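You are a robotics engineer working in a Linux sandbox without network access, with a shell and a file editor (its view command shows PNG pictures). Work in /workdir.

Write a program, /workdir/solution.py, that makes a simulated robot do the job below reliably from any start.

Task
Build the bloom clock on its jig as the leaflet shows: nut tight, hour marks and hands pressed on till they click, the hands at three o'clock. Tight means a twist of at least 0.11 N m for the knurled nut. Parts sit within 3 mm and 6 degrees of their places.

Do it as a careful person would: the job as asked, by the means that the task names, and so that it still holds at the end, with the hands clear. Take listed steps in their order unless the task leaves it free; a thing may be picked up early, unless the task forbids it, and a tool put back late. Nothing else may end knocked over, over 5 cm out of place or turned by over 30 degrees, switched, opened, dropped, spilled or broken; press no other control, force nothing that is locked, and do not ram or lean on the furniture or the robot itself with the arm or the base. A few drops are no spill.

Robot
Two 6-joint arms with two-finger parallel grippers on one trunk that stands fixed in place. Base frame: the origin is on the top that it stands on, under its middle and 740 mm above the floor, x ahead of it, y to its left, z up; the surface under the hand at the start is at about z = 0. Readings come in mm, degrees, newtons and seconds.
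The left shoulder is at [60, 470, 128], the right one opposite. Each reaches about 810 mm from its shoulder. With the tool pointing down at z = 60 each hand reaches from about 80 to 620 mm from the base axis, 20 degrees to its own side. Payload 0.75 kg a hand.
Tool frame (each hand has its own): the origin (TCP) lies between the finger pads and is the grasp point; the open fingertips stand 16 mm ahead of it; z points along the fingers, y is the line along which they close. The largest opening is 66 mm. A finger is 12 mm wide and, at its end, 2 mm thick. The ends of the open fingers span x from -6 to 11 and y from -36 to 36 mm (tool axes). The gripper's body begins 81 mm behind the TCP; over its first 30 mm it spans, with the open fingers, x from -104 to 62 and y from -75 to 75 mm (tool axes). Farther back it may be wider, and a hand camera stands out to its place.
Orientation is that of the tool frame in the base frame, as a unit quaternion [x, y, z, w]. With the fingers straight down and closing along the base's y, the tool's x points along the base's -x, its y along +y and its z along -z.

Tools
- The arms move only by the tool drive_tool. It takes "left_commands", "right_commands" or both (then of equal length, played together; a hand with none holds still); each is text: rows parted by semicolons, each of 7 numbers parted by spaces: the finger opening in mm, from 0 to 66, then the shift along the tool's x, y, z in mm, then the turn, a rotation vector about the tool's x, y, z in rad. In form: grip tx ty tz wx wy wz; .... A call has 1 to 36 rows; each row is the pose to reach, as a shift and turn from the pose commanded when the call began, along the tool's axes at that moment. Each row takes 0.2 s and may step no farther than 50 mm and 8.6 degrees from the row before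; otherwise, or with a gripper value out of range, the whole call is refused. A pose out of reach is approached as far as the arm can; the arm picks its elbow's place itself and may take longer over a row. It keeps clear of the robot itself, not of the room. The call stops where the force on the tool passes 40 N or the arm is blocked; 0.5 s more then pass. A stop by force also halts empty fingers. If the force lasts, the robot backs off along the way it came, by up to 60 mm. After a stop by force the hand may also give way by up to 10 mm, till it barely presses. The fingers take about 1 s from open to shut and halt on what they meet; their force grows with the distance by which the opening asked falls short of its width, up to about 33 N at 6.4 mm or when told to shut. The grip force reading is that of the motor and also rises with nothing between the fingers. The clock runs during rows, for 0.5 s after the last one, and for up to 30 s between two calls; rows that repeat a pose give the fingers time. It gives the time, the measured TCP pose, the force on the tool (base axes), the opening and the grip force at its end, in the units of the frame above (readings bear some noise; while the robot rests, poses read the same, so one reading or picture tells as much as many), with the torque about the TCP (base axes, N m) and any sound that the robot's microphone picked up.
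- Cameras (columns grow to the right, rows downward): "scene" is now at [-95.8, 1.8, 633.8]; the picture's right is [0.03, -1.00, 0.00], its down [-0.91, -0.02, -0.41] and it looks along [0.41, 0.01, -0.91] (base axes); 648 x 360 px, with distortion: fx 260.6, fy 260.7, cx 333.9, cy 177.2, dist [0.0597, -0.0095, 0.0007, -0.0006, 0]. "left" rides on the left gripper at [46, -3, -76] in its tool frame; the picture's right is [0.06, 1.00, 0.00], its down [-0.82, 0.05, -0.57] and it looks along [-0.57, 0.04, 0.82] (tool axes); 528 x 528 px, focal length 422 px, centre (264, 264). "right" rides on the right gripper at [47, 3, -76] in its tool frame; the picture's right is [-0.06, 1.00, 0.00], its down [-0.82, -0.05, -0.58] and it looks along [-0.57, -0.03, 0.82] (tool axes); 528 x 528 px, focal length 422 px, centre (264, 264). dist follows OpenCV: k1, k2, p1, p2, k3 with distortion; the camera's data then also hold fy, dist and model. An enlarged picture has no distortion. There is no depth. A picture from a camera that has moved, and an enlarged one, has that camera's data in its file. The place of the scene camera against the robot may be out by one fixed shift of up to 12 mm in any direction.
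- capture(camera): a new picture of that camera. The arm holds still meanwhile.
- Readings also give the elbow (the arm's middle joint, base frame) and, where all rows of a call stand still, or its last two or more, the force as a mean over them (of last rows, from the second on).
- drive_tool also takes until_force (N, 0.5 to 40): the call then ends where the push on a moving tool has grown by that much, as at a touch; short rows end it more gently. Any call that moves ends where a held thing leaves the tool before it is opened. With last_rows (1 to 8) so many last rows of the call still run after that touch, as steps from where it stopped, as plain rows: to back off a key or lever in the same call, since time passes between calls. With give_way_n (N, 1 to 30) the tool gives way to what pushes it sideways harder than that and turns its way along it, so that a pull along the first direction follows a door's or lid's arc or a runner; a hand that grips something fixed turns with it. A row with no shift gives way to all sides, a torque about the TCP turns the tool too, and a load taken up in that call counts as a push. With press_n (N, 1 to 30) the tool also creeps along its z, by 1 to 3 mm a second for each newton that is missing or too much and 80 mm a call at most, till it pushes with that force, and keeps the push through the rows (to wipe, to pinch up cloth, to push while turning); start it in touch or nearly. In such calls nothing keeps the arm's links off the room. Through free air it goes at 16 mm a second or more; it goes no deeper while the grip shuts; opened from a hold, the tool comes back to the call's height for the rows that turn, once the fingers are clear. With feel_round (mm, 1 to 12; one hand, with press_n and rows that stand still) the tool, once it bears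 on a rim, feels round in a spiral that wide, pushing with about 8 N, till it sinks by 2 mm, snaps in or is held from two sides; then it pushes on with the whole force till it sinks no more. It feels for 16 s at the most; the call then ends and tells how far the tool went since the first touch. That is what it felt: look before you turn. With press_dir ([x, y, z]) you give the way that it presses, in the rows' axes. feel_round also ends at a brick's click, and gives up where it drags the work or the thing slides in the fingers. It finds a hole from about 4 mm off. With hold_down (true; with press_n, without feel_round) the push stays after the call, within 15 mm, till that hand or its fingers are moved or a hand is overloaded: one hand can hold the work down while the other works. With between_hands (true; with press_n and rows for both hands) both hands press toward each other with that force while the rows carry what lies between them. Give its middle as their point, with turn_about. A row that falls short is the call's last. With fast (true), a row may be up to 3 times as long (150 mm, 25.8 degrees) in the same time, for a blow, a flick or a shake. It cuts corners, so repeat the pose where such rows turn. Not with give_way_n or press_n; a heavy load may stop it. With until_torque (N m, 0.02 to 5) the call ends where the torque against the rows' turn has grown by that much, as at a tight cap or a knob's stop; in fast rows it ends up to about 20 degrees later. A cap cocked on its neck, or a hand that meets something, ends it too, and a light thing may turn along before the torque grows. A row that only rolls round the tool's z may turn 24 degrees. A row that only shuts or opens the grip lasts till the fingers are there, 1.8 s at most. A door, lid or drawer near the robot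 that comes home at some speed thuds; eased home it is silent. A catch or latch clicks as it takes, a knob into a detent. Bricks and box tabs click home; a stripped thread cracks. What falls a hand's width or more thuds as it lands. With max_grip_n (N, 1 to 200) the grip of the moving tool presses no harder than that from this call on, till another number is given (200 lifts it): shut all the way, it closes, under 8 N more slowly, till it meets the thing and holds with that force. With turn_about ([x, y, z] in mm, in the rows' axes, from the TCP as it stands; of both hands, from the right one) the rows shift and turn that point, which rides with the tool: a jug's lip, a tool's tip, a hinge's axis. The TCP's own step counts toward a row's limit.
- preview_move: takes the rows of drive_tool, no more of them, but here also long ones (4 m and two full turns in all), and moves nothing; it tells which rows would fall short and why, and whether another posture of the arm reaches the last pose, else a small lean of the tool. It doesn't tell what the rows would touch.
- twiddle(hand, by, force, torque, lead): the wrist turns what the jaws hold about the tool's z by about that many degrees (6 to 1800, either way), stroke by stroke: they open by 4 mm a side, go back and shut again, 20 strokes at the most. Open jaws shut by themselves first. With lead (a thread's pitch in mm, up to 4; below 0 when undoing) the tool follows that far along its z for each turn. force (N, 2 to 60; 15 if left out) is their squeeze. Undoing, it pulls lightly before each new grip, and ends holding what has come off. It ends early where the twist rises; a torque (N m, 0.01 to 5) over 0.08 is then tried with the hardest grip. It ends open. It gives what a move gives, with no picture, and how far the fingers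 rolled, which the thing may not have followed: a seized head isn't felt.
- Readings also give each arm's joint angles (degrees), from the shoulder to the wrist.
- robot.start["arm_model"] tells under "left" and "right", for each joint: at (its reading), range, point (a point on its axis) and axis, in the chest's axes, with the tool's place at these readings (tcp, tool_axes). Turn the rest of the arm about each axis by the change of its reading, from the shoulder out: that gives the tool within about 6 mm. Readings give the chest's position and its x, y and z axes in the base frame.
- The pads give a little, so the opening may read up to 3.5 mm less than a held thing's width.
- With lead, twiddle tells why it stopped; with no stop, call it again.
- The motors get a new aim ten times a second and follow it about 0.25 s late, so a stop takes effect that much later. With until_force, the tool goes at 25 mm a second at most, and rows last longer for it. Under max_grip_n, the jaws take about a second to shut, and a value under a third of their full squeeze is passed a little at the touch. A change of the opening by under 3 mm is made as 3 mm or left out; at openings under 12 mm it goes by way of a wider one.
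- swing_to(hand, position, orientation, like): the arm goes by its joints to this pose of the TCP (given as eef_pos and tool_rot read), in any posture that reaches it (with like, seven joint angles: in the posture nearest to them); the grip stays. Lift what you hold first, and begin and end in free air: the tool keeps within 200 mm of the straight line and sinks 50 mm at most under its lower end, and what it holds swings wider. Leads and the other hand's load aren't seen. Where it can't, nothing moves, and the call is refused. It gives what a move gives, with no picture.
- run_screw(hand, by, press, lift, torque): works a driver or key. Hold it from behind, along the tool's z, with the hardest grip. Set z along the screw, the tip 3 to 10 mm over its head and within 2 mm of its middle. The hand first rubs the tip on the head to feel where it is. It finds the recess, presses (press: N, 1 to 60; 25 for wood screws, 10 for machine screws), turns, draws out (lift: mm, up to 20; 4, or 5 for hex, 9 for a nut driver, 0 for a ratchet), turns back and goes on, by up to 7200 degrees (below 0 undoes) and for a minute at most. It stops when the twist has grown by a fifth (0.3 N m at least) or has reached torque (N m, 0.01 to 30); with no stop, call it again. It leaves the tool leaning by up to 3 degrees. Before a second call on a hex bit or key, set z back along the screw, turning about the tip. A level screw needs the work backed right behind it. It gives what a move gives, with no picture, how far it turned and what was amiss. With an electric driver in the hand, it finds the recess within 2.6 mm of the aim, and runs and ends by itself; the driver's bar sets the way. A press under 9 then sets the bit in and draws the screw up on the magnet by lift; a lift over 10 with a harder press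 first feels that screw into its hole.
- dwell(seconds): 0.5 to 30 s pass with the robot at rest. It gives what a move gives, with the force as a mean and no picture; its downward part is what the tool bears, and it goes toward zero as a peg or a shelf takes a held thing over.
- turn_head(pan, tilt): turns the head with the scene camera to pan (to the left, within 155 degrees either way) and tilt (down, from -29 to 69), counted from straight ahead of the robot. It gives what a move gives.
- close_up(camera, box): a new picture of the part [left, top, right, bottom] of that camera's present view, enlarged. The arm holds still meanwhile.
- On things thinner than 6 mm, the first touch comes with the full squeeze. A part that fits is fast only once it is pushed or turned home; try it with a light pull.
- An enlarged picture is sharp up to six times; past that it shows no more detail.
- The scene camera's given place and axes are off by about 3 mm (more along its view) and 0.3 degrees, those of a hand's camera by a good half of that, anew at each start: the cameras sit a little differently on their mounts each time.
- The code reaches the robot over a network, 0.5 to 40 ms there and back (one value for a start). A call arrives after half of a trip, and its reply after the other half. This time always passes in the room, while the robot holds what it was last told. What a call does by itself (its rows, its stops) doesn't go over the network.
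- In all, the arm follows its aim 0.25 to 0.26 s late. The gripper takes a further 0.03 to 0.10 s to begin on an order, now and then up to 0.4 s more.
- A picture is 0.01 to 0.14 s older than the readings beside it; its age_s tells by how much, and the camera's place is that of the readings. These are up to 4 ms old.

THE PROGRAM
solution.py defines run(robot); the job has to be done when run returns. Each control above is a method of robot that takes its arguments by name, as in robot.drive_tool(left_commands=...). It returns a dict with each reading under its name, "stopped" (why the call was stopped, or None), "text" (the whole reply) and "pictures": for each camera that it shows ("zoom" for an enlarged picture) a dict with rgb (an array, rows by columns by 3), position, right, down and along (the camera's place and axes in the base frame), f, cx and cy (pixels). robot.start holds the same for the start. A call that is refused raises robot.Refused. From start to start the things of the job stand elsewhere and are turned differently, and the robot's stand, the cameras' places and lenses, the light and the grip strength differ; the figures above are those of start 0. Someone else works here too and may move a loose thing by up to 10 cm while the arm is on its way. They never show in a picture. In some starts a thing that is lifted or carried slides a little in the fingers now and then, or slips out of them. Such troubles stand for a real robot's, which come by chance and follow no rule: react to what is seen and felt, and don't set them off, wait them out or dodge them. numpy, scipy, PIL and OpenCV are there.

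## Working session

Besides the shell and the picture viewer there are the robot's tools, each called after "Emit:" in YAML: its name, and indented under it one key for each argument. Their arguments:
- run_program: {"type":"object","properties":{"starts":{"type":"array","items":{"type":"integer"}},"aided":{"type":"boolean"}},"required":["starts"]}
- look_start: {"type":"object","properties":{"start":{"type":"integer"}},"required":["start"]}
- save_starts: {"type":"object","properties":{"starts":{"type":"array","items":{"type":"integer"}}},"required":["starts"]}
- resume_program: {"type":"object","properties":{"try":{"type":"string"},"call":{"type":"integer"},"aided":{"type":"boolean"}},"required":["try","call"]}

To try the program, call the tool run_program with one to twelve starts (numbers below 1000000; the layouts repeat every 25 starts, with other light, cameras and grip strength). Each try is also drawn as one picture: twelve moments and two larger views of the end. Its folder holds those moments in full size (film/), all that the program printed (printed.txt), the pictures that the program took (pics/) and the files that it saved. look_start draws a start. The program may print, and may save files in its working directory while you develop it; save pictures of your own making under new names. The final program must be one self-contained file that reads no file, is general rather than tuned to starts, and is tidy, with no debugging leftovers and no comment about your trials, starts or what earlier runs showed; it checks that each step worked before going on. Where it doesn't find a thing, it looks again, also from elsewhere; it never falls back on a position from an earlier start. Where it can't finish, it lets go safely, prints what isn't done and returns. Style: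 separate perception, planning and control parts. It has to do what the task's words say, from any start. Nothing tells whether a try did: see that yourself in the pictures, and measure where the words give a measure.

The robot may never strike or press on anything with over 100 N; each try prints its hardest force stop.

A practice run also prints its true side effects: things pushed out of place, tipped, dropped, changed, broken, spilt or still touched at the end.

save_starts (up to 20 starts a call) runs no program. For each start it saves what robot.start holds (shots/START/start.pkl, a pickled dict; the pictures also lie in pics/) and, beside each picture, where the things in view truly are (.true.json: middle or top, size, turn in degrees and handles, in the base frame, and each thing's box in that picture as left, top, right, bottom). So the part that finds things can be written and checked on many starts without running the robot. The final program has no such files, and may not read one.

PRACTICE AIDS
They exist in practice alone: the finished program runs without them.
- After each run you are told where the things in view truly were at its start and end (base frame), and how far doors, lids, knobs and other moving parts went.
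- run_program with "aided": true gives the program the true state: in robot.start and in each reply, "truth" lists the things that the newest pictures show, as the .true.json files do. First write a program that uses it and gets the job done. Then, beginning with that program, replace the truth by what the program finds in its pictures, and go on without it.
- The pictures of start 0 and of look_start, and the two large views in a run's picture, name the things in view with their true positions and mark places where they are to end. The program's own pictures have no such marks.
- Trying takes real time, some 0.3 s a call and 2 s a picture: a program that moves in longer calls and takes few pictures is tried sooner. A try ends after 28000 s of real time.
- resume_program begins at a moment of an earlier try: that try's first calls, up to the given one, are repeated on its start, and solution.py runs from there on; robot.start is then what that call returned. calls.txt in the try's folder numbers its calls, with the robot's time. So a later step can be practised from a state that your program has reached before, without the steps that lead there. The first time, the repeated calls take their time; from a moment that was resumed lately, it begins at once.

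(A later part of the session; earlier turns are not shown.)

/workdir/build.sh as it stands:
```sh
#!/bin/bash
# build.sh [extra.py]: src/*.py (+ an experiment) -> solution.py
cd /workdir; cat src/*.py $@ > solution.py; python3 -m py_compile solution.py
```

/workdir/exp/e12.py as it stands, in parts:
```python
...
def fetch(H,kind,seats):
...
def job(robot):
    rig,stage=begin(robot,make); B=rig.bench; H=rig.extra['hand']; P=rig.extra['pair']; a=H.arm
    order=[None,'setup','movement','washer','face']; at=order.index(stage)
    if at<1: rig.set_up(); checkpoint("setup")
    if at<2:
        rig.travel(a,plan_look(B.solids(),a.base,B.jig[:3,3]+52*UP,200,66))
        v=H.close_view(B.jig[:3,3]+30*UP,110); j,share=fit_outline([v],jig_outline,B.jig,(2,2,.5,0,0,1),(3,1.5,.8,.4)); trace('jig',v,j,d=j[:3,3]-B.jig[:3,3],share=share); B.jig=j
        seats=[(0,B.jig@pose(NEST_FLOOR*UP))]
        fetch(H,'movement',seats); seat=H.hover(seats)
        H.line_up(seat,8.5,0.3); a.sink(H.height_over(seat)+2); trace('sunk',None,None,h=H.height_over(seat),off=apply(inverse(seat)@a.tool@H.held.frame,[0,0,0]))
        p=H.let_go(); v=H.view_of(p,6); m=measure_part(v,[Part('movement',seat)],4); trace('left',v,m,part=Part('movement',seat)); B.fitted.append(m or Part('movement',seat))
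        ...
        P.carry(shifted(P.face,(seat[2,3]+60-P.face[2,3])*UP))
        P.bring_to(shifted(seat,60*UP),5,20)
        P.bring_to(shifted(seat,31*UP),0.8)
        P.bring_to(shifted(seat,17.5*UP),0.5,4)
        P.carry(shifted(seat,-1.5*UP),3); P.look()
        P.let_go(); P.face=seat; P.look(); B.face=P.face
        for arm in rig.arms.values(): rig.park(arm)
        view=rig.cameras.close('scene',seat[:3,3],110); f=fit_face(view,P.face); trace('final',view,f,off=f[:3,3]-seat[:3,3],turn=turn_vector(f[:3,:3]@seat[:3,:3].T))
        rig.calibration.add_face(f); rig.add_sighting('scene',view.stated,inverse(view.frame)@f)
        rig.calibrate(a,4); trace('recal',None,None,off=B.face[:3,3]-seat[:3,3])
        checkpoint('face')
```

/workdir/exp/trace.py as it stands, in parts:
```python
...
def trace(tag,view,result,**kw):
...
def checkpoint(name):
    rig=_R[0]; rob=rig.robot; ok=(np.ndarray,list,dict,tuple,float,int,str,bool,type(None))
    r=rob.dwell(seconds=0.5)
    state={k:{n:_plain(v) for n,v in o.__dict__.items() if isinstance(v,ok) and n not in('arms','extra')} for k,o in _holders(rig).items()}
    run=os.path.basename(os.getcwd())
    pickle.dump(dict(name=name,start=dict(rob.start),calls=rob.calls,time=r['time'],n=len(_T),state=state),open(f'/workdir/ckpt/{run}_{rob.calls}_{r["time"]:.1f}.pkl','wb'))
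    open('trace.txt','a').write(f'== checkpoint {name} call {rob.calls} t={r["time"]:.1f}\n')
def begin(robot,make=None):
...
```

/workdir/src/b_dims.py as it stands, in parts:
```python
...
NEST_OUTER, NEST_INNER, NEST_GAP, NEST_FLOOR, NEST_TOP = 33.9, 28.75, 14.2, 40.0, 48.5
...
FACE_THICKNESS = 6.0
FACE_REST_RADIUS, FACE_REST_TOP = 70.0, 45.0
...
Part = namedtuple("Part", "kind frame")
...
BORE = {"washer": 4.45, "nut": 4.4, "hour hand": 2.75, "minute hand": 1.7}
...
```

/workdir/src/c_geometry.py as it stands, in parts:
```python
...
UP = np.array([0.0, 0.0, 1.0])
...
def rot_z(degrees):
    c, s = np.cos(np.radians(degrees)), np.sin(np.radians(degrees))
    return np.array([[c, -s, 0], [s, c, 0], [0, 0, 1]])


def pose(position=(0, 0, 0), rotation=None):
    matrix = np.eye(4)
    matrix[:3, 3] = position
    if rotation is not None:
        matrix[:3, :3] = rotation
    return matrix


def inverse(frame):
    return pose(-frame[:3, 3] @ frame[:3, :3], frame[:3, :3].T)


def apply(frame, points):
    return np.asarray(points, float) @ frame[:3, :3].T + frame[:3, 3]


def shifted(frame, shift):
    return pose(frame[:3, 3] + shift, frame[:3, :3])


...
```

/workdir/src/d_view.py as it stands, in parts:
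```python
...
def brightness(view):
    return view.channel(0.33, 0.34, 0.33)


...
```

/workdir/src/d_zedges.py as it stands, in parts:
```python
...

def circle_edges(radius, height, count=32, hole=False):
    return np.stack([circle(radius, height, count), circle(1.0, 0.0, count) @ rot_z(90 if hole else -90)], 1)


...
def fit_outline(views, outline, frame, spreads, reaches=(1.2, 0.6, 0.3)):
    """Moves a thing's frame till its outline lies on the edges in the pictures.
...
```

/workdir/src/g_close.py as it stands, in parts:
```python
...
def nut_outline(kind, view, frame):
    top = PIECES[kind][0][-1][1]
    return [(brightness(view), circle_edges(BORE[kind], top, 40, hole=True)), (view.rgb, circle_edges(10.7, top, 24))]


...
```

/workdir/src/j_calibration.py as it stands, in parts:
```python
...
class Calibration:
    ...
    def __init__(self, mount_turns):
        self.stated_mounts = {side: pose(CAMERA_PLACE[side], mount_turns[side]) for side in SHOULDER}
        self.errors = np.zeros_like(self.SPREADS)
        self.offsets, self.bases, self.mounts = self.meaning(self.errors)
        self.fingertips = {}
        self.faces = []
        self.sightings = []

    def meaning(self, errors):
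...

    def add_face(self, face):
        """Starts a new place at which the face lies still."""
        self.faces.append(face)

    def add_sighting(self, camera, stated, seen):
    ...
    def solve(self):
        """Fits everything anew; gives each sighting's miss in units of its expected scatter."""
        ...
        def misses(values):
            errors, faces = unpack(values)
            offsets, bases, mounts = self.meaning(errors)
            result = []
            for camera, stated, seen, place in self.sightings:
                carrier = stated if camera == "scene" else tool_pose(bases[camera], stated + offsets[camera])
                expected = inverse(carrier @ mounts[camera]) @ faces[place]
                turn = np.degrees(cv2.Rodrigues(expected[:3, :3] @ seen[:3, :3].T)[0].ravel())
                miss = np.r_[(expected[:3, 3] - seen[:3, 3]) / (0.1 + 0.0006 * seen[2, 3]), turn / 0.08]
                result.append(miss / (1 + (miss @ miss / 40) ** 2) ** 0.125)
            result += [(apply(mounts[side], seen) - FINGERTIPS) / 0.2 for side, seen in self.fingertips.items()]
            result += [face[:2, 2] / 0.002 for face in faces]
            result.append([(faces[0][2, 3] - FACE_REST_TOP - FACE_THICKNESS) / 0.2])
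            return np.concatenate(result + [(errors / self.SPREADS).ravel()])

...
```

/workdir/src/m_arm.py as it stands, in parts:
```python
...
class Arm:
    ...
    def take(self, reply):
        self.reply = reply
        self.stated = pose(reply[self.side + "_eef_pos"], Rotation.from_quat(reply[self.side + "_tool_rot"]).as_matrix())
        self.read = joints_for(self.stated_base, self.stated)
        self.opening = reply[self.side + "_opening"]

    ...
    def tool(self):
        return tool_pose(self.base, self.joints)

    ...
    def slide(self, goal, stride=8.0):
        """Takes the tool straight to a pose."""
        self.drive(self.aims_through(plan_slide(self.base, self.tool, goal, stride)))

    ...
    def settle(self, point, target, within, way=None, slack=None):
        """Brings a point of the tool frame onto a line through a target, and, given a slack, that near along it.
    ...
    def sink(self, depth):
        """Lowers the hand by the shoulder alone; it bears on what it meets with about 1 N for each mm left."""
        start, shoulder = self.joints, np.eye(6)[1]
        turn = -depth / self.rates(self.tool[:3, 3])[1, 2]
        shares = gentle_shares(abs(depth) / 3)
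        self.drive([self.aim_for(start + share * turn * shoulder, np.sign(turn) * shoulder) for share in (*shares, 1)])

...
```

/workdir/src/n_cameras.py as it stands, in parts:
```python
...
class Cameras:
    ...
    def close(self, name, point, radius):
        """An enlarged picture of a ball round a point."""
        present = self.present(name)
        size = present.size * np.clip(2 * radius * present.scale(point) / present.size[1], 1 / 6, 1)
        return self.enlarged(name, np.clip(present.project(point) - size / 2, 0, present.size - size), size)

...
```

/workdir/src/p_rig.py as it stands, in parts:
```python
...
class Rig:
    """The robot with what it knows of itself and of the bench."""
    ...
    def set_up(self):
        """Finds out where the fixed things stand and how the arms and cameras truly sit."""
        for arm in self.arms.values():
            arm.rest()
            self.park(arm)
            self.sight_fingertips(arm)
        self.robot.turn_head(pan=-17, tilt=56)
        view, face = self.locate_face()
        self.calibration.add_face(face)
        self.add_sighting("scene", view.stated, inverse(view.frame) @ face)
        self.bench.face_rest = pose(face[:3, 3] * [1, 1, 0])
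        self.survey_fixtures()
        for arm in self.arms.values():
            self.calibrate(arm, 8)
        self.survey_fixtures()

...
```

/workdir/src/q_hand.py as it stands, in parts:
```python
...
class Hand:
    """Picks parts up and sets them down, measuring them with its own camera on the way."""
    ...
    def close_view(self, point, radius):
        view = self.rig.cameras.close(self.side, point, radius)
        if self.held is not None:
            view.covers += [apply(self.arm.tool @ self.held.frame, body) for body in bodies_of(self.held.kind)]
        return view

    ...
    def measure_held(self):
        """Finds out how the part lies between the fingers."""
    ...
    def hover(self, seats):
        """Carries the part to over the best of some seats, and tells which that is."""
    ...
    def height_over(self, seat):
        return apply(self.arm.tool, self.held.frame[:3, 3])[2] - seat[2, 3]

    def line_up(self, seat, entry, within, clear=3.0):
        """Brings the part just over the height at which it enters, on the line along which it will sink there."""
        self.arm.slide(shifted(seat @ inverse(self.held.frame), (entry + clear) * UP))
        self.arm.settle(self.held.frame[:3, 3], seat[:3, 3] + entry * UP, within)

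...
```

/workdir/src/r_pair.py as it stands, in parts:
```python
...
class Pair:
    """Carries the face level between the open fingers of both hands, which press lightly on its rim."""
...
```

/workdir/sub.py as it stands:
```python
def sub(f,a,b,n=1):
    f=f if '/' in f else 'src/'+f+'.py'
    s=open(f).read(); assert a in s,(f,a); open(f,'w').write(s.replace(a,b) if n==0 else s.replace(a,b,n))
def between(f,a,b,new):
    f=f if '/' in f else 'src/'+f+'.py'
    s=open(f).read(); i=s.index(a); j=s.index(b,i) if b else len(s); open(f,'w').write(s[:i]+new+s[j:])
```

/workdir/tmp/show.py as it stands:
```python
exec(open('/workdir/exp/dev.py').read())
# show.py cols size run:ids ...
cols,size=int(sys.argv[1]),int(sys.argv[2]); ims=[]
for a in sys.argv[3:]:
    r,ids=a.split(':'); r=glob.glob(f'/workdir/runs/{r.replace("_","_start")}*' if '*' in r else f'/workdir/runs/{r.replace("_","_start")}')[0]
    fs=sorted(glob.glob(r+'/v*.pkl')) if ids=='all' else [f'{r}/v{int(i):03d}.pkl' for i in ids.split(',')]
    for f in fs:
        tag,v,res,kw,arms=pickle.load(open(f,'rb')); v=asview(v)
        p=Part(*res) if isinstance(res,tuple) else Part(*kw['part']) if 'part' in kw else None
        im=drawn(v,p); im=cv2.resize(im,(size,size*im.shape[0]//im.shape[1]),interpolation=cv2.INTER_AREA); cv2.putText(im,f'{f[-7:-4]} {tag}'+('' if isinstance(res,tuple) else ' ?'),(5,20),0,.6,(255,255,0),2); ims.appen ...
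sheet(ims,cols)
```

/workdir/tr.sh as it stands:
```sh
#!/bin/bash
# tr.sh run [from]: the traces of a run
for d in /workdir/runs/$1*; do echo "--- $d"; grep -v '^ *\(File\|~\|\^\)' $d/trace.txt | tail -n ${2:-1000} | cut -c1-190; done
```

View /workdir/runs/028_start0/film.png

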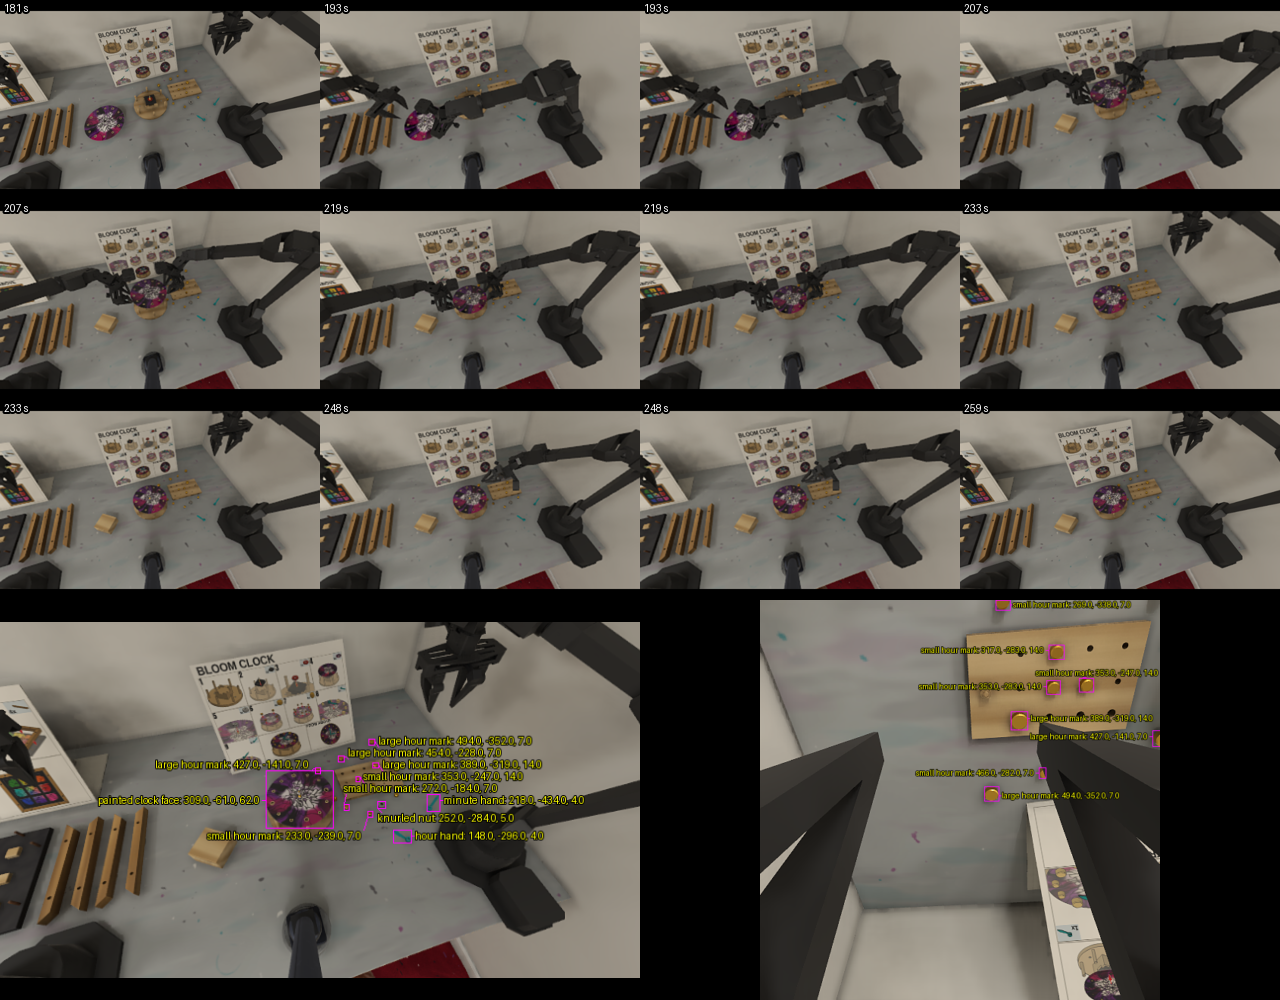

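```bash
cd /workdir
cat > tmp/ed.py <<'E'
import sys; sys.path.insert(0,'/workdir')
from sub import *
sub('j_calibration','''        self.faces = []
''','''        self.faces = []
        self.heights = []
''')
sub('j_calibration','''    def add_face(self, face):
        """Starts a new place at which the face lies still."""
        self.faces.append(face)
''','''    def add_face(self, face, height):
        """Starts a new place at which the face lies still, with its painted side at a known height."""
        self.faces.append(face)
        self.heights.append(height)
''')
sub('j_calibration','''            result += [face[:2, 2] / 0.002 for face in faces]
            result.append([(faces[0][2, 3] - FACE_REST_TOP - FACE_THICKNESS) / 0.2])
''','''            result += [np.r_[face[:2, 2] / 0.002, (face[2, 3] - height) / 0.15] for face, height in zip(faces, self.heights)]
''')
sub('p_rig','self.calibration.add_face(face)','self.calibration.add_face(face, FACE_REST_TOP + FACE_THICKNESS)')
sub('exp/e12.py','rig.calibration.add_face(f)','rig.calibration.add_face(f,65.0)')
sub('exp/e12.py',"order=[None,'setup','movement','washer','face']","order=[None,'setup','movement','washer','face','nut on','nut','large','small','hour']")
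open('exp/e12.py','a').write('''    if at<5:
        if len(rig.calibration.heights)<2:
            rig.calibration.heights=[51.,65.]; rig.calibration.solve()
            for side,arm in rig.arms.items(): arm.base,arm.offsets=rig.calibration.bases[side],rig.calibration.offsets[side]
            B.face=rig.calibration.faces[-1]
        M=pose([*B.face[:2,3],NEST_FLOOR],B.jig[:3,:3]); B.fitted=[Part('movement',M)]; trace('face',None,None,f=B.face[:3,3])
        seats=[(0,pose(M[:3,3]+25*UP))]
        fetch(H,'nut',seats); seat=H.hover(seats)
        v=H.close_view(M[:3,3]+38*UP,18); m,share=fit_outline([v],shaft_outline,M,(1,1,0,0,0,0)); trace('shaft',v,Part('movement',m),part=Part('movement',M),share=share)
        seat=pose([*m[:2,3],65],seat[:3,:3])
        H.line_up(seat,25,0.5); a.slide(shifted(seat@inverse(H.held.frame),14*UP)); a.settle(H.held.frame[:3,3],seat[:3,3]+9*UP,.3)
        for k in range(4):
            a.sink(3); trace('sunk',None,None,h=H.height_over(seat),off=apply(inverse(seat)@a.tool@H.held.frame,[0,0,0]))
            H.measure_held()
        checkpoint('nut on')
''')
sub('exp/trace.py',"dict,tuple,float","dict,tuple,float")
E
python3 tmp/ed.py && ./build.sh exp/trace.py exp/e12.py
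```

```text
(no output)
```

Emit:
resume_program:
  try: "028_start0"
  call: 187

```text
start 0: the program ran to its end; ended at 280 s after 46 calls; force stops 0; side effects: ck nut is still touched; picture: runs/029_start0/film.png
truly, at the start (base frame, mm): clock movement middle [197.0, -165.0, 25.0], turned 7.0 degrees; rubber washer middle [353.0, -357.0, 23.0], turned -90.0 degrees; painted clock face middle [250.0, 177.0, 48.0], turned -124.0 degrees; knurled nut middle [252.0, -284.0, 5.0], turned -14.0 degrees; large hour mark middle [427.0, -141.0, 7.0], turned -92.0 degrees; small hour mark middle [233.0, -239.0, 7.0], turned -153.0 degrees; large hour mark middle [454.0, -228.0, 7.0], turned -1.0 degrees; small hour mark middle [317.0, -283.0, 14.0], turned -90.0 degrees; small hour mark middle [269.0, -338.0, 7.0], turned -66.0 degrees; large hour mark middle [494.0, -352.0, 7.0], turned 22.0 degrees; small hour mark middle [272.0, -184.0, 7.0], turned 124.0 degrees; small hour mark middle [353.0, -247.0, 14.0], turned -90.0 degrees; large hour mark middle [389.0, -319.0, 14.0], turned -90.0 degrees; small hour mark middle [353.0, -283.0, 14.0], turned -90.0 degrees; small hour mark middle [466.0, -282.0, 7.0], turned -144.0 degrees; hour hand middle [148.0, -296.0, 4.0], turned 35.0 degrees
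truly, at the end (base frame, mm): painted clock face middle [309.0, -61.0, 62.0], turned -90.0 degrees; knurled nut middle [291.0, -381.0, 285.0], turned -59.0 degrees; large hour mark middle [427.0, -141.0, 7.0], turned -92.0 degrees; small hour mark middle [233.0, -239.0, 7.0], turned -153.0 degrees; large hour mark middle [454.0, -228.0, 7.0], turned -1.0 degrees; small hour mark middle [317.0, -283.0, 14.0], turned -90.0 degrees; small hour mark middle [269.0, -338.0, 7.0], turned -66.0 degrees; large hour mark middle [494.0, -352.0, 7.0], turned 22.0 degrees; small hour mark middle [272.0, -184.0, 7.0], turned 124.0 degrees; small hour mark middle [353.0, -247.0, 14.0], turned -90.0 degrees; large hour mark middle [389.0, -319.0, 14.0], turned -90.0 degrees; small hour mark middle [353.0, -283.0, 14.0], turned -90.0 degrees; hour hand middle [148.0, -296.0, 4.0], turned 35.0 degrees; minute hand middle [218.0, -434.0, 4.0], turned -146.0 degrees; oak frame strip middle [312.0, 359.0, 11.0], turned 180.0 degrees; oak frame strip middle [308.0, 411.0, 11.0], turned -1.0 degrees
resumed /workdir/ckpt/028_start0_187_258.8.pkl 258.8
EXC
```

```bash
cd /workdir; ./tr.sh 029; cut -c1-170 runs/029_start0/drive.txt | head -40; python3 tmp/show.py 3 500 029_0:all
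```

```text
--- /workdir/runs/029_start0
 31 t=259 face f=[310.59 -57.9   65.05]
 32 t=264 examine nut [ 255.58 -281.68    0.  ] tilt 0.0 ([(0.94, 'nu', 0)], 0.88) d=[ 0.13 -0.06  0.  ] [0. 0. 0.]
 33 t=266 hover nut [ 255.59 -281.67    0.  ] tilt 0.0 ([(0.84, 'nu', 0)], 0.92) d=[0.01 0.01 0.  ] [0. 0. 0.]
 34 t=273 settle ok=1.0 secs=5.6 miss=[-0.28  0.25  0.11]
 35 t=275 gripped opening=20.8 off=[-0.1  -0.3   0.11]
 36 t=277 held NONE nut [ 254.93 -281.98   27.56] ([(0.19, 'nu', 2)], 0.32)
 37 t=277 trouble why=the nut has slipped
Traceback (most recent call last):
IndexError: list index out of range
263.6 r n=11 [ 231.6  -305.95   95.95] q=[ 44.2 -16.6 133.   -0.7  63.1  -0.5] F=[-3.4 -2.  -2. ] op=49.9 gf=0.0  
265.5 r n=6 [ 255.89 -280.92   46.53] q=[ 44.2  -4.3 131.5  -0.6  52.3  -0.4] F=[-0.4  2.2  0.6] op=33.9 gf=0.0  
267.7 r n=8 [ 256.09 -281.77   21.87] q=[ 44.1  -0.9 133.6  -0.7  46.8  -0.5] F=[ 3.1  1.9 -0.1] op=33.9 gf=0.0  
268.8 r n=3 [ 257.52 -280.67   18.65] q=[ 44.1  -0.2 133.6  -0.9  45.9  -0.2] F=[ 1.4 -0.4 -0.8] op=33.9 gf=0.0  
269.9 r n=3 [ 257.18 -280.45   18.63] q=[ 44.2  -0.1 133.5  -1.   46.1  -0.1] F=[ 2.8  0.8 -2.2] op=33.9 gf=0.0  
271.1 r n=3 [ 255.64 -281.93   18.96] q=[ 44.2  -0.2 133.5  -1.   46.7  -0.2] F=[-1.2 -0.8 -0.7] op=33.9 gf=0.1  
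272.2 r n=3 [ 256.65 -281.44   18.08] q=[ 44.2  -0.1 133.6  -1.2  46.2   0.1] F=[ 0.7  0.  -2.1] op=33.9 gf=0.0  
273.3 r n=3 [ 256.44 -281.24   18.08] q=[ 44.3  -0.1 133.6  -1.2  46.2   0.2] F=[ 1.2 -0.4 -0.5] op=33.9 gf=0.2  
274.6 r n=2 [ 256.43 -281.14   18.08] q=[ 44.3  -0.1 133.6  -1.2  46.2   0.2] F=[ 3.4  2.6 -0.2] op=20.8 gf=32.9  
276.8 r n=8 [ 255.81 -281.49   45.64] q=[ 44.4  -4.  131.5  -1.1  52.4   0. ] F=[-0.1  0.9 -2.5] op=20.8 gf=32.5  
279.8 r n=12 [ 296.7  -378.49  298.95] q=[ 22.1 -18.1  94.4  -0.4 103.3  21.9] F=[ 1.7  1.  -0.1] op=20.8 gf=33.2  
```

View /workdir/tmp/a.png

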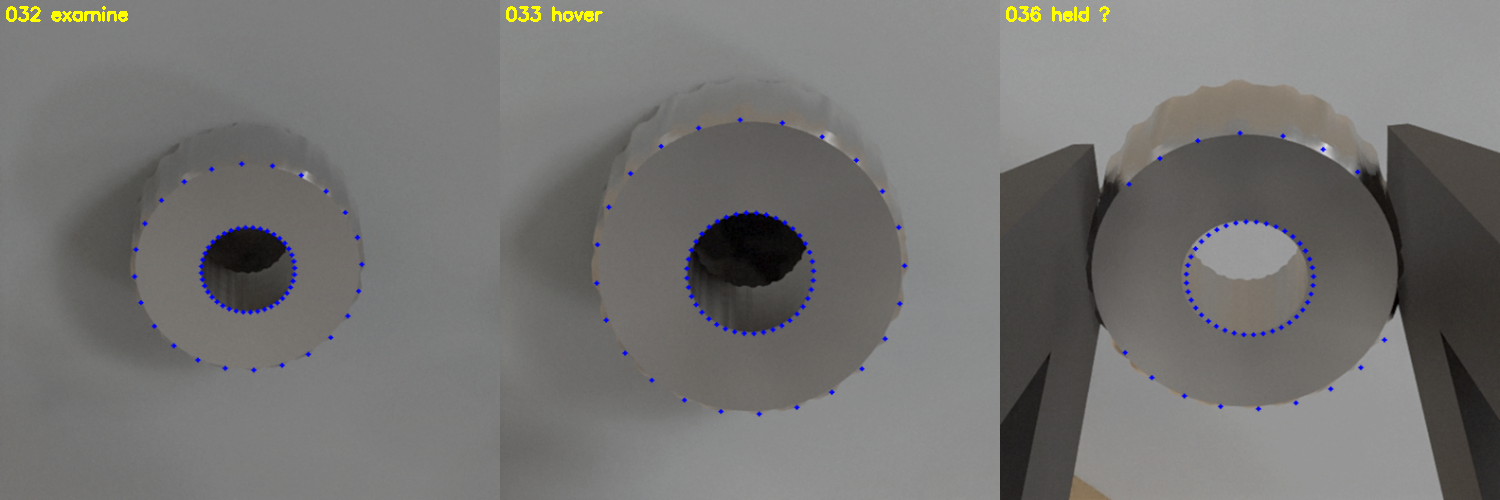

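```bash
cd /workdir; cat > tmp/ed.py <<'E'
import sys; sys.path.insert(0,'/workdir')
from sub import *
sub('g_close','[(brightness(view), circle_edges(BORE[kind], top, 40, hole=True)), (view.rgb, circle_edges(10.7, top, 24))]','[(view.rgb, np.r_[circle_edges(BORE[kind], top, 32), circle_edges(10.7, top, 32)])]')
sub('d_zedges','def circle_edges(radius, height, count=32, hole=False):','def circle_edges(radius, height, count):')
sub('d_zedges','rot_z(90 if hole else -90)','rot_z(-90)')
E
python3 tmp/ed.py && ./build.sh exp/trace.py exp/e12.py
```

```text
(no output)
```

Emit:
resume_program:
  try: "028_start0"
  call: 187

```text
start 0: the program ran to its end; ended at 291 s after 42 calls; force stops 0; side effects: ck nut is still touched; picture: runs/030_start0/film.png
truly, at the start (base frame, mm): clock movement middle [197.0, -165.0, 25.0], turned 7.0 degrees; rubber washer middle [353.0, -357.0, 23.0], turned -90.0 degrees; painted clock face middle [250.0, 177.0, 48.0], turned -124.0 degrees; knurled nut middle [252.0, -284.0, 5.0], turned -14.0 degrees; large hour mark middle [427.0, -141.0, 7.0], turned -92.0 degrees; small hour mark middle [233.0, -239.0, 7.0], turned -153.0 degrees; large hour mark middle [454.0, -228.0, 7.0], turned -1.0 degrees; small hour mark middle [317.0, -283.0, 14.0], turned -90.0 degrees; small hour mark middle [269.0, -338.0, 7.0], turned -66.0 degrees; large hour mark middle [494.0, -352.0, 7.0], turned 22.0 degrees; small hour mark middle [272.0, -184.0, 7.0], turned 124.0 degrees; small hour mark middle [353.0, -247.0, 14.0], turned -90.0 degrees; large hour mark middle [389.0, -319.0, 14.0], turned -90.0 degrees; small hour mark middle [353.0, -283.0, 14.0], turned -90.0 degrees; small hour mark middle [466.0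, -282.0, 7.0], turned -144.0 degrees; hour hand middle [148.0, -296.0, 4.0], turned 35.0 degrees
truly, at the end (base frame, mm): clock movement middle [308.0, -61.0, 66.0], turned 0.0 degrees; painted clock face middle [308.0, -61.0, 63.0], turned -90.0 degrees; knurled nut middle [308.0, -61.0, 76.0], turned 2.0 degrees; small hour mark middle [233.0, -239.0, 7.0], turned -153.0 degrees; large hour mark middle [454.0, -228.0, 7.0], turned -1.0 degrees; large hour mark middle [494.0, -352.0, 7.0], turned 22.0 degrees; small hour mark middle [272.0, -184.0, 7.0], turned 124.0 degrees; small hour mark middle [353.0, -247.0, 14.0], turned -90.0 degrees; large hour mark middle [389.0, -319.0, 14.0], turned -90.0 degrees; hour hand middle [148.0, -296.0, 4.0], turned 35.0 degrees; minute hand middle [218.0, -434.0, 4.0], turned -146.0 degrees; pin holder middle [353.0, -283.0, 13.0], turned -90.0 degrees; face rest middle [250.0, 177.0, 23.0], turned -124.0 degrees; leaflet middle [601.0, -87.0, 133.0], turned -87.0 degrees; oak frame strip middle [312.0, 359.0, 11.0], turned 180.0 degrees; oak frame strip middle [308.0, 411.0, 11.0], turned -1.0 degrees
resumed /workdir/ckpt/028_start0_187_258.8.pkl 258.8
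```

```bash
cd /workdir; ./tr.sh 030; cut -c1-170 runs/030_start0/drive.txt | tail -n 14; python3 tmp/show.py 4 400 030_0:all
```

```text
--- /workdir/runs/030_start0
 31 t=259 face f=[310.59 -57.9   65.05]
 32 t=264 examine nut [ 255.61 -281.63    0.  ] tilt 0.0 ([(0.89, 'nu', 0)], 0.86) d=[ 0.16 -0.01  0.  ] [0. 0. 0.]
 33 t=266 hover nut [ 255.55 -281.83    0.  ] tilt 0.0 ([(0.83, 'nu', 0)], 0.94) d=[-0.06 -0.2   0.  ] [0. 0. 0.]
 34 t=270 settle ok=1.0 secs=2.2 miss=[-0.2  -0.33 -0.09]
 35 t=271 gripped opening=20.8 off=[-0.24 -0.19  0.01]
 36 t=274 held nut [ 255.22 -282.59   26.32] tilt 0.7 ([(1.0, 'nu', 1)], 0.95) d=[ 0.28  0.33 -0.94] [-0.56  0.26  0.  ]
 37 t=278 held nut [319.75 -42.5  103.86] tilt 0.9 ([(0.98, 'nu', 1)], 0.93) d=[ 0.16  0.19 -0.22] [ 0.49 -0.75  0.  ]
 38 t=278 shaft movement [309.92 -58.05  40.  ] tilt 0.0 ([(0.98, 'nu', 1)], 0.93) d=[-0.66 -0.15  0.  ] [0. 0. 0.] share=0.85
 39 t=281 settle ok=1.0 secs=1.2 miss=[ 0.1   0.13 -2.8 ]
 40 t=284 settle ok=1.0 secs=1.1 miss=[-0.25 -0.64 -4.96]
 41 t=286 sunk h=11.01 off=[ 0.35  0.42 11.01]
 42 t=286 held nut [310.19 -57.45  75.82] tilt 0.3 ([(1.0, 'nu', 0)], 0.87) d=[ 0.03  0.11 -0.19] [ 0.23  0.17 -0.  ]
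 43 t=287 sunk h=8.78 off=[0.64 0.41 8.78]
 44 t=287 held nut [310.37 -57.52  73.9 ] tilt 0.7 ([(0.98, 'nu', 1)], 0.89) d=[-0.06 -0.02  0.11] [0.18 0.2  0.  ]
 45 t=289 sunk h=6.78 off=[0.36 0.25 6.78]
 46 t=289 held nut [310.24 -57.68  71.71] tilt 0.8 ([(0.96, 'nu', 1)], 0.91) d=[ 0.03  0.04 -0.07] [ 0.04 -0.15 -0.  ]
 47 t=290 sunk h=5.38 off=[0.14 0.29 5.38]
 48 t=290 held nut [310.06 -57.62  70.46] tilt 0.9 ([(0.95, 'nu', 1)], 0.96) d=[0.08 0.11 0.08] [-0.02 -0.11  0.  ]
== checkpoint nut on call 229 t=291.4
267.8 r n=8 [ 256.05 -281.66   21.66] q=[ 44.2  -0.8 133.6  -0.9  46.7  -0. ] F=[2.7 2.7 0.1] op=33.9 gf=0.0  
268.9 r n=3 [ 256.77 -281.15   18.3 ] q=[ 44.2  -0.1 133.6  -1.   46.2   0.2] F=[ 4.4  3.8 -0.7] op=33.9 gf=0.0  
270.0 r n=3 [ 256.32 -280.83   18.29] q=[ 44.4  -0.1 133.6  -1.2  46.2   0.5] F=[ 0.4  0.8 -2.8] op=33.9 gf=0.0  
271.4 r n=2 [ 256.43 -281.14   18.18] q=[ 44.3  -0.1 133.6  -1.2  46.2   0.6] F=[3.8 4.7 0.3] op=20.8 gf=32.5  
273.5 r n=8 [ 255.76 -281.9    45.55] q=[ 44.3  -4.1 131.6  -1.   52.4   0.3] F=[-2.2 -0.1 -3.8] op=20.8 gf=33.0  
278.1 r n=19 [319.88 -42.13 123.32] q=[58.9 30.6 65.  -0.6 83.8 -0.5] F=[-5.3 -8.4 -4.2] op=20.8 gf=33.2  
280.1 r n=7 [309.91 -57.93 112.12] q=[58.8 27.5 72.2 -0.5 80.5 -0.6] F=[-3.2 -5.1 -4. ] op=20.8 gf=32.8  
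281.3 r n=3 [310.11 -57.63 112.25] q=[58.8 27.4 72.3 -0.5 80.2 -0.6] F=[3.9 5.9 2.7] op=20.8 gf=32.5  
283.0 r n=6 [310.11 -57.31  98.28] q=[58.8 28.3 73.6 -0.5 78.4 -0.7] F=[4.  7.4 1.7] op=20.8 gf=32.8  
284.1 r n=3 [310.52 -56.81  98.41] q=[58.8 28.3 73.5 -0.4 78.3 -0.7] F=[4.1 7.5 2.1] op=20.8 gf=32.9  
285.7 r n=5 [310.5  -56.87  95.45] q=[58.9 28.6 73.7 -0.6 78.1 -0.7] F=[-3.4 -6.3  1.9] op=20.8 gf=33.2  
287.2 r n=5 [310.8  -56.85  93.41] q=[58.8 28.9 73.5 -0.6 78.2 -0.7] F=[-2.9 -3.5  2.5] op=20.8 gf=32.6  
288.8 r n=5 [310.7  -57.01  91.3 ] q=[58.8 29.1 73.6 -0.5 78.1 -0.8] F=[-4.4 -6.2  1.8] op=20.8 gf=33.1  
290.4 r n=5 [310.49 -56.99  89.96] q=[58.8 29.3 73.5 -0.4 78.3 -0.7] F=[-1.3 -4.   2.4] op=20.8 gf=33.2  
```

View /workdir/tmp/a.png

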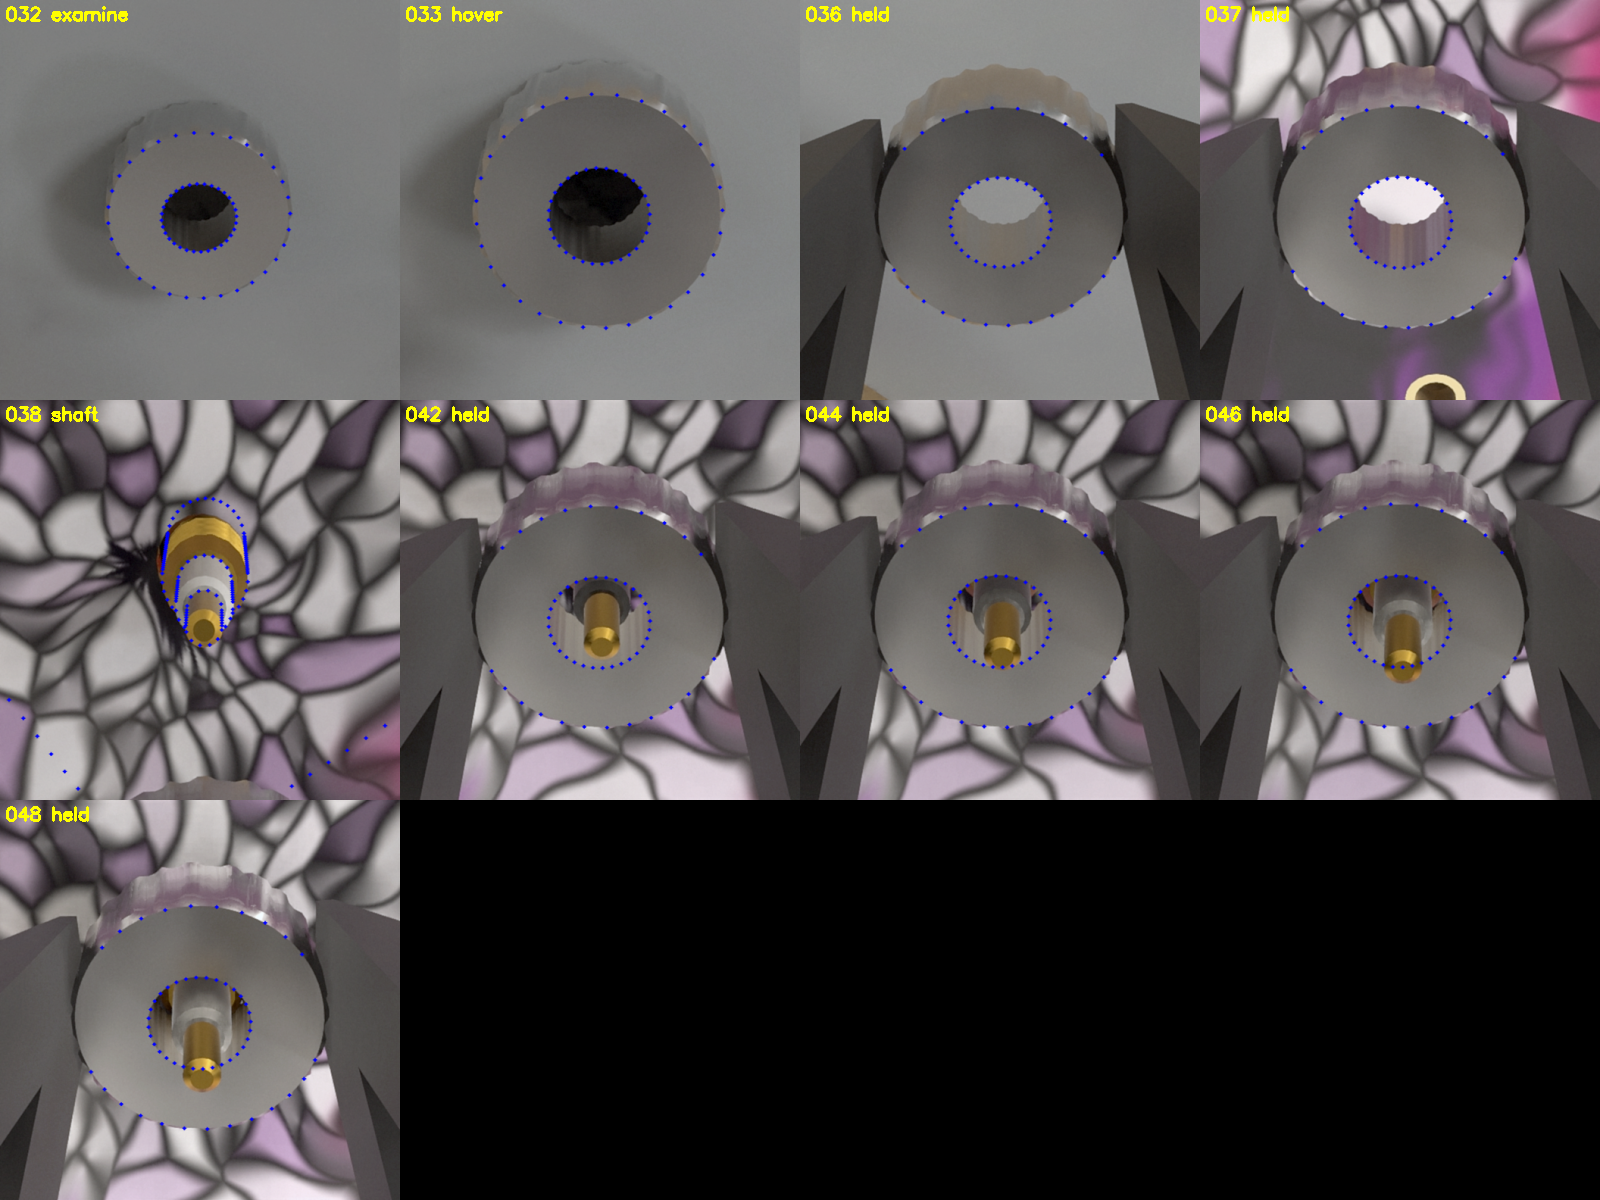

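```bash
cd /workdir; head -c 900 shots/0/pics/*scene.true.json; echo; cat > exp/e14.py <<'E'
def make(robot):
    rig=Rig(robot); rig.extra=dict(hand=Hand(rig,'right'),pair=Pair(rig)); return rig
def job(robot):
    rig,stage=begin(robot,make); B=rig.bench; H=rig.extra['hand']; P=rig.extra['pair']; a=H.arm
    H.held=Part('nut',inverse(a.tool)@pose([310.06,-57.62,70.46]))
    def tr(tag):
        r=rig.robot.capture(camera='scene')
        open('trace.txt','a').write(tag+' '+'; '.join(str({k:v for k,v in t.items() if k in('middle','turn','turned','tilt')}) for t in r.get('truth',[]) if any(w in str(t) for w in('nut','clock face','movement')))+'\n')
    tr('begin')
    for k in range(6):
        r=rig.robot.twiddle(hand='right',by=360,force=15,torque=0.2,lead=1.0); a.take(r)
        open('trace.txt','a').write(' | '.join(l for l in r['text'].split('\n') if not l.startswith(('left','chest','head','right_el','right_tool','right_eef')))+'\n'+str([k for k in r])*(k==0)+'\n')
        trace('tw',None,None,p=a.tool[:3,3],q=a.joints); tr('after')
        v=rig.cameras.close('right',np.array([310,-58,76]),20); trace('look',v,None)
E
./build.sh exp/trace.py exp/e14.py
```

```text
{"time_s": 0.0, "things": [{"name": "clock movement", "centre": [197.0, -165.0, 25.0], "size": [56.0, 56.0, 50.0], "yaw": 7.0, "tilt": 0, "foot_top_z": [0.0, 50.0], "box": [388, 160, 415, 184]}, {"name": "rubber washer", "centre": [353.0, -357.0, 23.0], "size": [26.0, 26.0, 3.0], "yaw": -90.0, "tilt": 0, "foot_top_z": [21.0, 24.0], "box": [463, 115, 473, 123]}, {"name": "painted clock face", "centre": [250.0, 177.0, 48.0], "size": [180.0, 180.0, 6.0], "yaw": -124.0, "tilt": 0, "foot_top_z": [45.0, 51.0], "box": [231, 114, 303, 176]}, {"name": "knurled nut", "centre": [252.0, -284.0, 5.0], "size": [22.0, 22.0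, 9.0], "yaw": -14.0, "tilt": 0, "foot_top_z": [0.0, 9.0], "box": [438, 150, 448, 159]}, {"name": "large hour mark", "centre": [427.0, -141.0, 7.0], "size": [19.0, 19.0, 14.0], "yaw": -92.0, "tilt": 0, "foot_top_z": [0.0, 14.0], "box": [382, 97, 390, 104]}, {"name": "small hour mark",
```

Emit:
resume_program:
  try: "030_start0"
  call: 229
  aided: true

```text
start 0: the program ran to its end; ended at 495 s after 19 calls; force stops 0; side effects: ck nut is still touched; picture: runs/031_start0/film.png
truly, at the start (base frame, mm): clock movement middle [197.0, -165.0, 25.0], turned 7.0 degrees; rubber washer middle [353.0, -357.0, 23.0], turned -90.0 degrees; painted clock face middle [250.0, 177.0, 48.0], turned -124.0 degrees; knurled nut middle [252.0, -284.0, 5.0], turned -14.0 degrees; large hour mark middle [427.0, -141.0, 7.0], turned -92.0 degrees; small hour mark middle [233.0, -239.0, 7.0], turned -153.0 degrees; large hour mark middle [454.0, -228.0, 7.0], turned -1.0 degrees; small hour mark middle [317.0, -283.0, 14.0], turned -90.0 degrees; small hour mark middle [269.0, -338.0, 7.0], turned -66.0 degrees; large hour mark middle [494.0, -352.0, 7.0], turned 22.0 degrees; small hour mark middle [272.0, -184.0, 7.0], turned 124.0 degrees; small hour mark middle [353.0, -247.0, 14.0], turned -90.0 degrees; large hour mark middle [389.0, -319.0, 14.0], turned -90.0 degrees; small hour mark middle [353.0, -283.0, 14.0], turned -90.0 degrees; small hour mark middle [466.0, -282.0, 7.0], turned -144.0 degrees; hour hand middle [148.0, -296.0, 4.0], turned 35.0 degrees
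truly, at the end (base frame, mm): clock movement middle [307.0, -61.0, 65.0], turned 0.0 degrees; painted clock face middle [307.0, -61.0, 62.0], turned -91.0 degrees; knurled nut middle [307.0, -61.0, 74.0], turned -156.0 degrees; large hour mark middle [427.0, -141.0, 7.0], turned -92.0 degrees; small hour mark middle [233.0, -239.0, 7.0], turned -153.0 degrees; small hour mark middle [317.0, -283.0, 14.0], turned -90.0 degrees; small hour mark middle [269.0, -338.0, 7.0], turned -66.0 degrees; large hour mark middle [494.0, -352.0, 7.0], turned 22.0 degrees; small hour mark middle [272.0, -184.0, 7.0], turned 124.0 degrees; small hour mark middle [353.0, -247.0, 14.0], turned -90.0 degrees; large hour mark middle [389.0, -319.0, 14.0], turned -90.0 degrees; hour hand middle [148.0, -296.0, 4.0], turned 35.0 degrees; minute hand middle [218.0, -434.0, 4.0], turned -146.0 degrees; pin holder middle [353.0, -283.0, 13.0], turned -90.0 degrees; face rest middle [250.0, 177.0, 23.0], turned -124.0 degrees; leaflet middle [601.0, -87.0, 133.0], turned -87.0 degrees
resumed /workdir/ckpt/030_start0_229_291.4.pkl 291.4
```

```bash
cd /workdir; cat runs/031_start0/trace.txt | cut -c1-900;  python3 tmp/show.py 3 400 031_0:all
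```

```text
begin {'tilt': 0}; {'tilt': 0}
time: 332.9 | right_wrist_force: [1.4, 1.6, 0.8] | right_ft_torque: [0.02, 0.0, 0.04] | right_opening: 21.3 | right_grasp_force: 12.7 | right_joint angles: [58.8, 29.8, 0.0, 74.2, -2.5, 80.3, 149.9] | fingers rolled: 246.0 | strokes: 6 | stopped: the arm has no room for the strokes
['stopped', 'text', 'time', 'left_eef_pos', 'left_tool_rot', 'left_wrist_force', 'left_ft_torque', 'left_opening', 'left_grasp_force', 'left_joint angles', 'left_elbow', 'right_eef_pos', 'right_tool_rot', 'right_wrist_force', 'right_ft_torque', 'right_opening', 'right_grasp_force', 'right_joint angles', 'right_elbow', 'chest position', 'chest axes', 'head pan, tilt', 'fingers rolled', 'strokes', 'truth', 'pictures']
 49 t=333 tw p=[309.05 -57.91  90.28] q=[ 58.91  29.42  73.32  -0.52  78.92 148.99]
after {'tilt': 0}; {'tilt': 0}
 50 t=333 look
time: 387.6 | right_wrist_force: [4.2, 8.4, 3.5] | right_ft_torque: [-0.29, 0.22, 0.02] | right_opening: 21.0 | right_grasp_force: 16.1 | right_joint angles: [58.7, 29.7, 0.0, 73.9, -2.2, 80.3, 172.7] | fingers rolled: 259.0 | strokes: 6 | stopped: the arm has no room for the strokes

 51 t=388 tw p=[309.69 -56.63  92.49] q=[ 58.76  29.35  73.    -0.12  78.95 171.63]
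after {'tilt': 0}; {'tilt': 0}; {'tilt': 0}; {'tilt': 0}
 52 t=388 look
time: 414.2 | right_wrist_force: [1.3, 3.2, 1.5] | right_ft_torque: [-0.22, -0.03, 0.03] | right_opening: 20.8 | right_grasp_force: 12.4 | right_joint angles: [58.3, 29.6, 0.0, 74.1, -1.4, 80.6, 175.3] | fingers rolled: 3.0 | strokes: 3 | stopped: the arm has no room for the strokes

 53 t=414 tw p=[309.   -58.3   92.65] q=[ 58.38  29.18  73.26   0.75  79.15 174.22]
after {'tilt': 0}; {'tilt': 0}; {'tilt': 0}; {'tilt': 0}
 54 t=414 look
time: 440.3 | right_wrist_force: [2.4, 8.0, 5.4] | right_ft_torque: [-0.4, 0.11, 0.01] | right_opening: 20.8 | right_grasp_force: 13.0 | right_joint angles: [57.9, 29.5, 0.0, 74.4, -0.8, 80.4, 175.3] | fingers rolled: 3.0 | strokes: 3 | stopped: the arm has no room for the strokes

 55 t=440 tw p=[309.8  -59.67  92.08] q=[ 57.99  29.12  73.48   1.3   79.09 174.13]
after {'tilt': 0}; {'tilt': 0}; {'tilt': 0}; {'tilt': 0}
 56 t=440 look
time: 467.4 | right_wrist_force: [5.7, 8.8, 5.1] | right_ft_torque: [-0.37, 0.07, 0.05] | right_opening: 20.6 | right_grasp_force: 16.1 | right_joint angles: [57.8, 29.4, 0.0, 74.9, -0.6, 80.2, 155.1] | fingers rolled: 13.0 | strokes: 3 | stopped: the arm has no room for the strokes

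 57 t=467 tw p=[309.53 -60.94  90.88] q=[ 57.86  29.01  73.9    1.48  78.89 154.02]
after {'tilt': 0}; {'tilt': 0}; {'tilt': 0}; {'tilt': 0}
 58 t=467 look
time: 494.5 | right_wrist_force: [-2.0, -3.8, 0.0] | right_ft_torque: [0.34, -0.11, 0.04] | right_opening: 21.3 | right_grasp_force: 12.6 | right_joint angles: [57.6, 29.3, 0.0, 75.0, -0.4, 80.3, 155.2] | fingers rolled: 14.0 | strokes: 3 | stopped: the arm has no room for the strokes

 59 t=494 tw p=[309.07 -62.32  90.36] q=[ 57.74  28.88  74.23   1.67  78.89 154.27]
after {'tilt': 0}; {'tilt': 0}; {'tilt': 0}; {'tilt': 0}
 60 t=494 look
```

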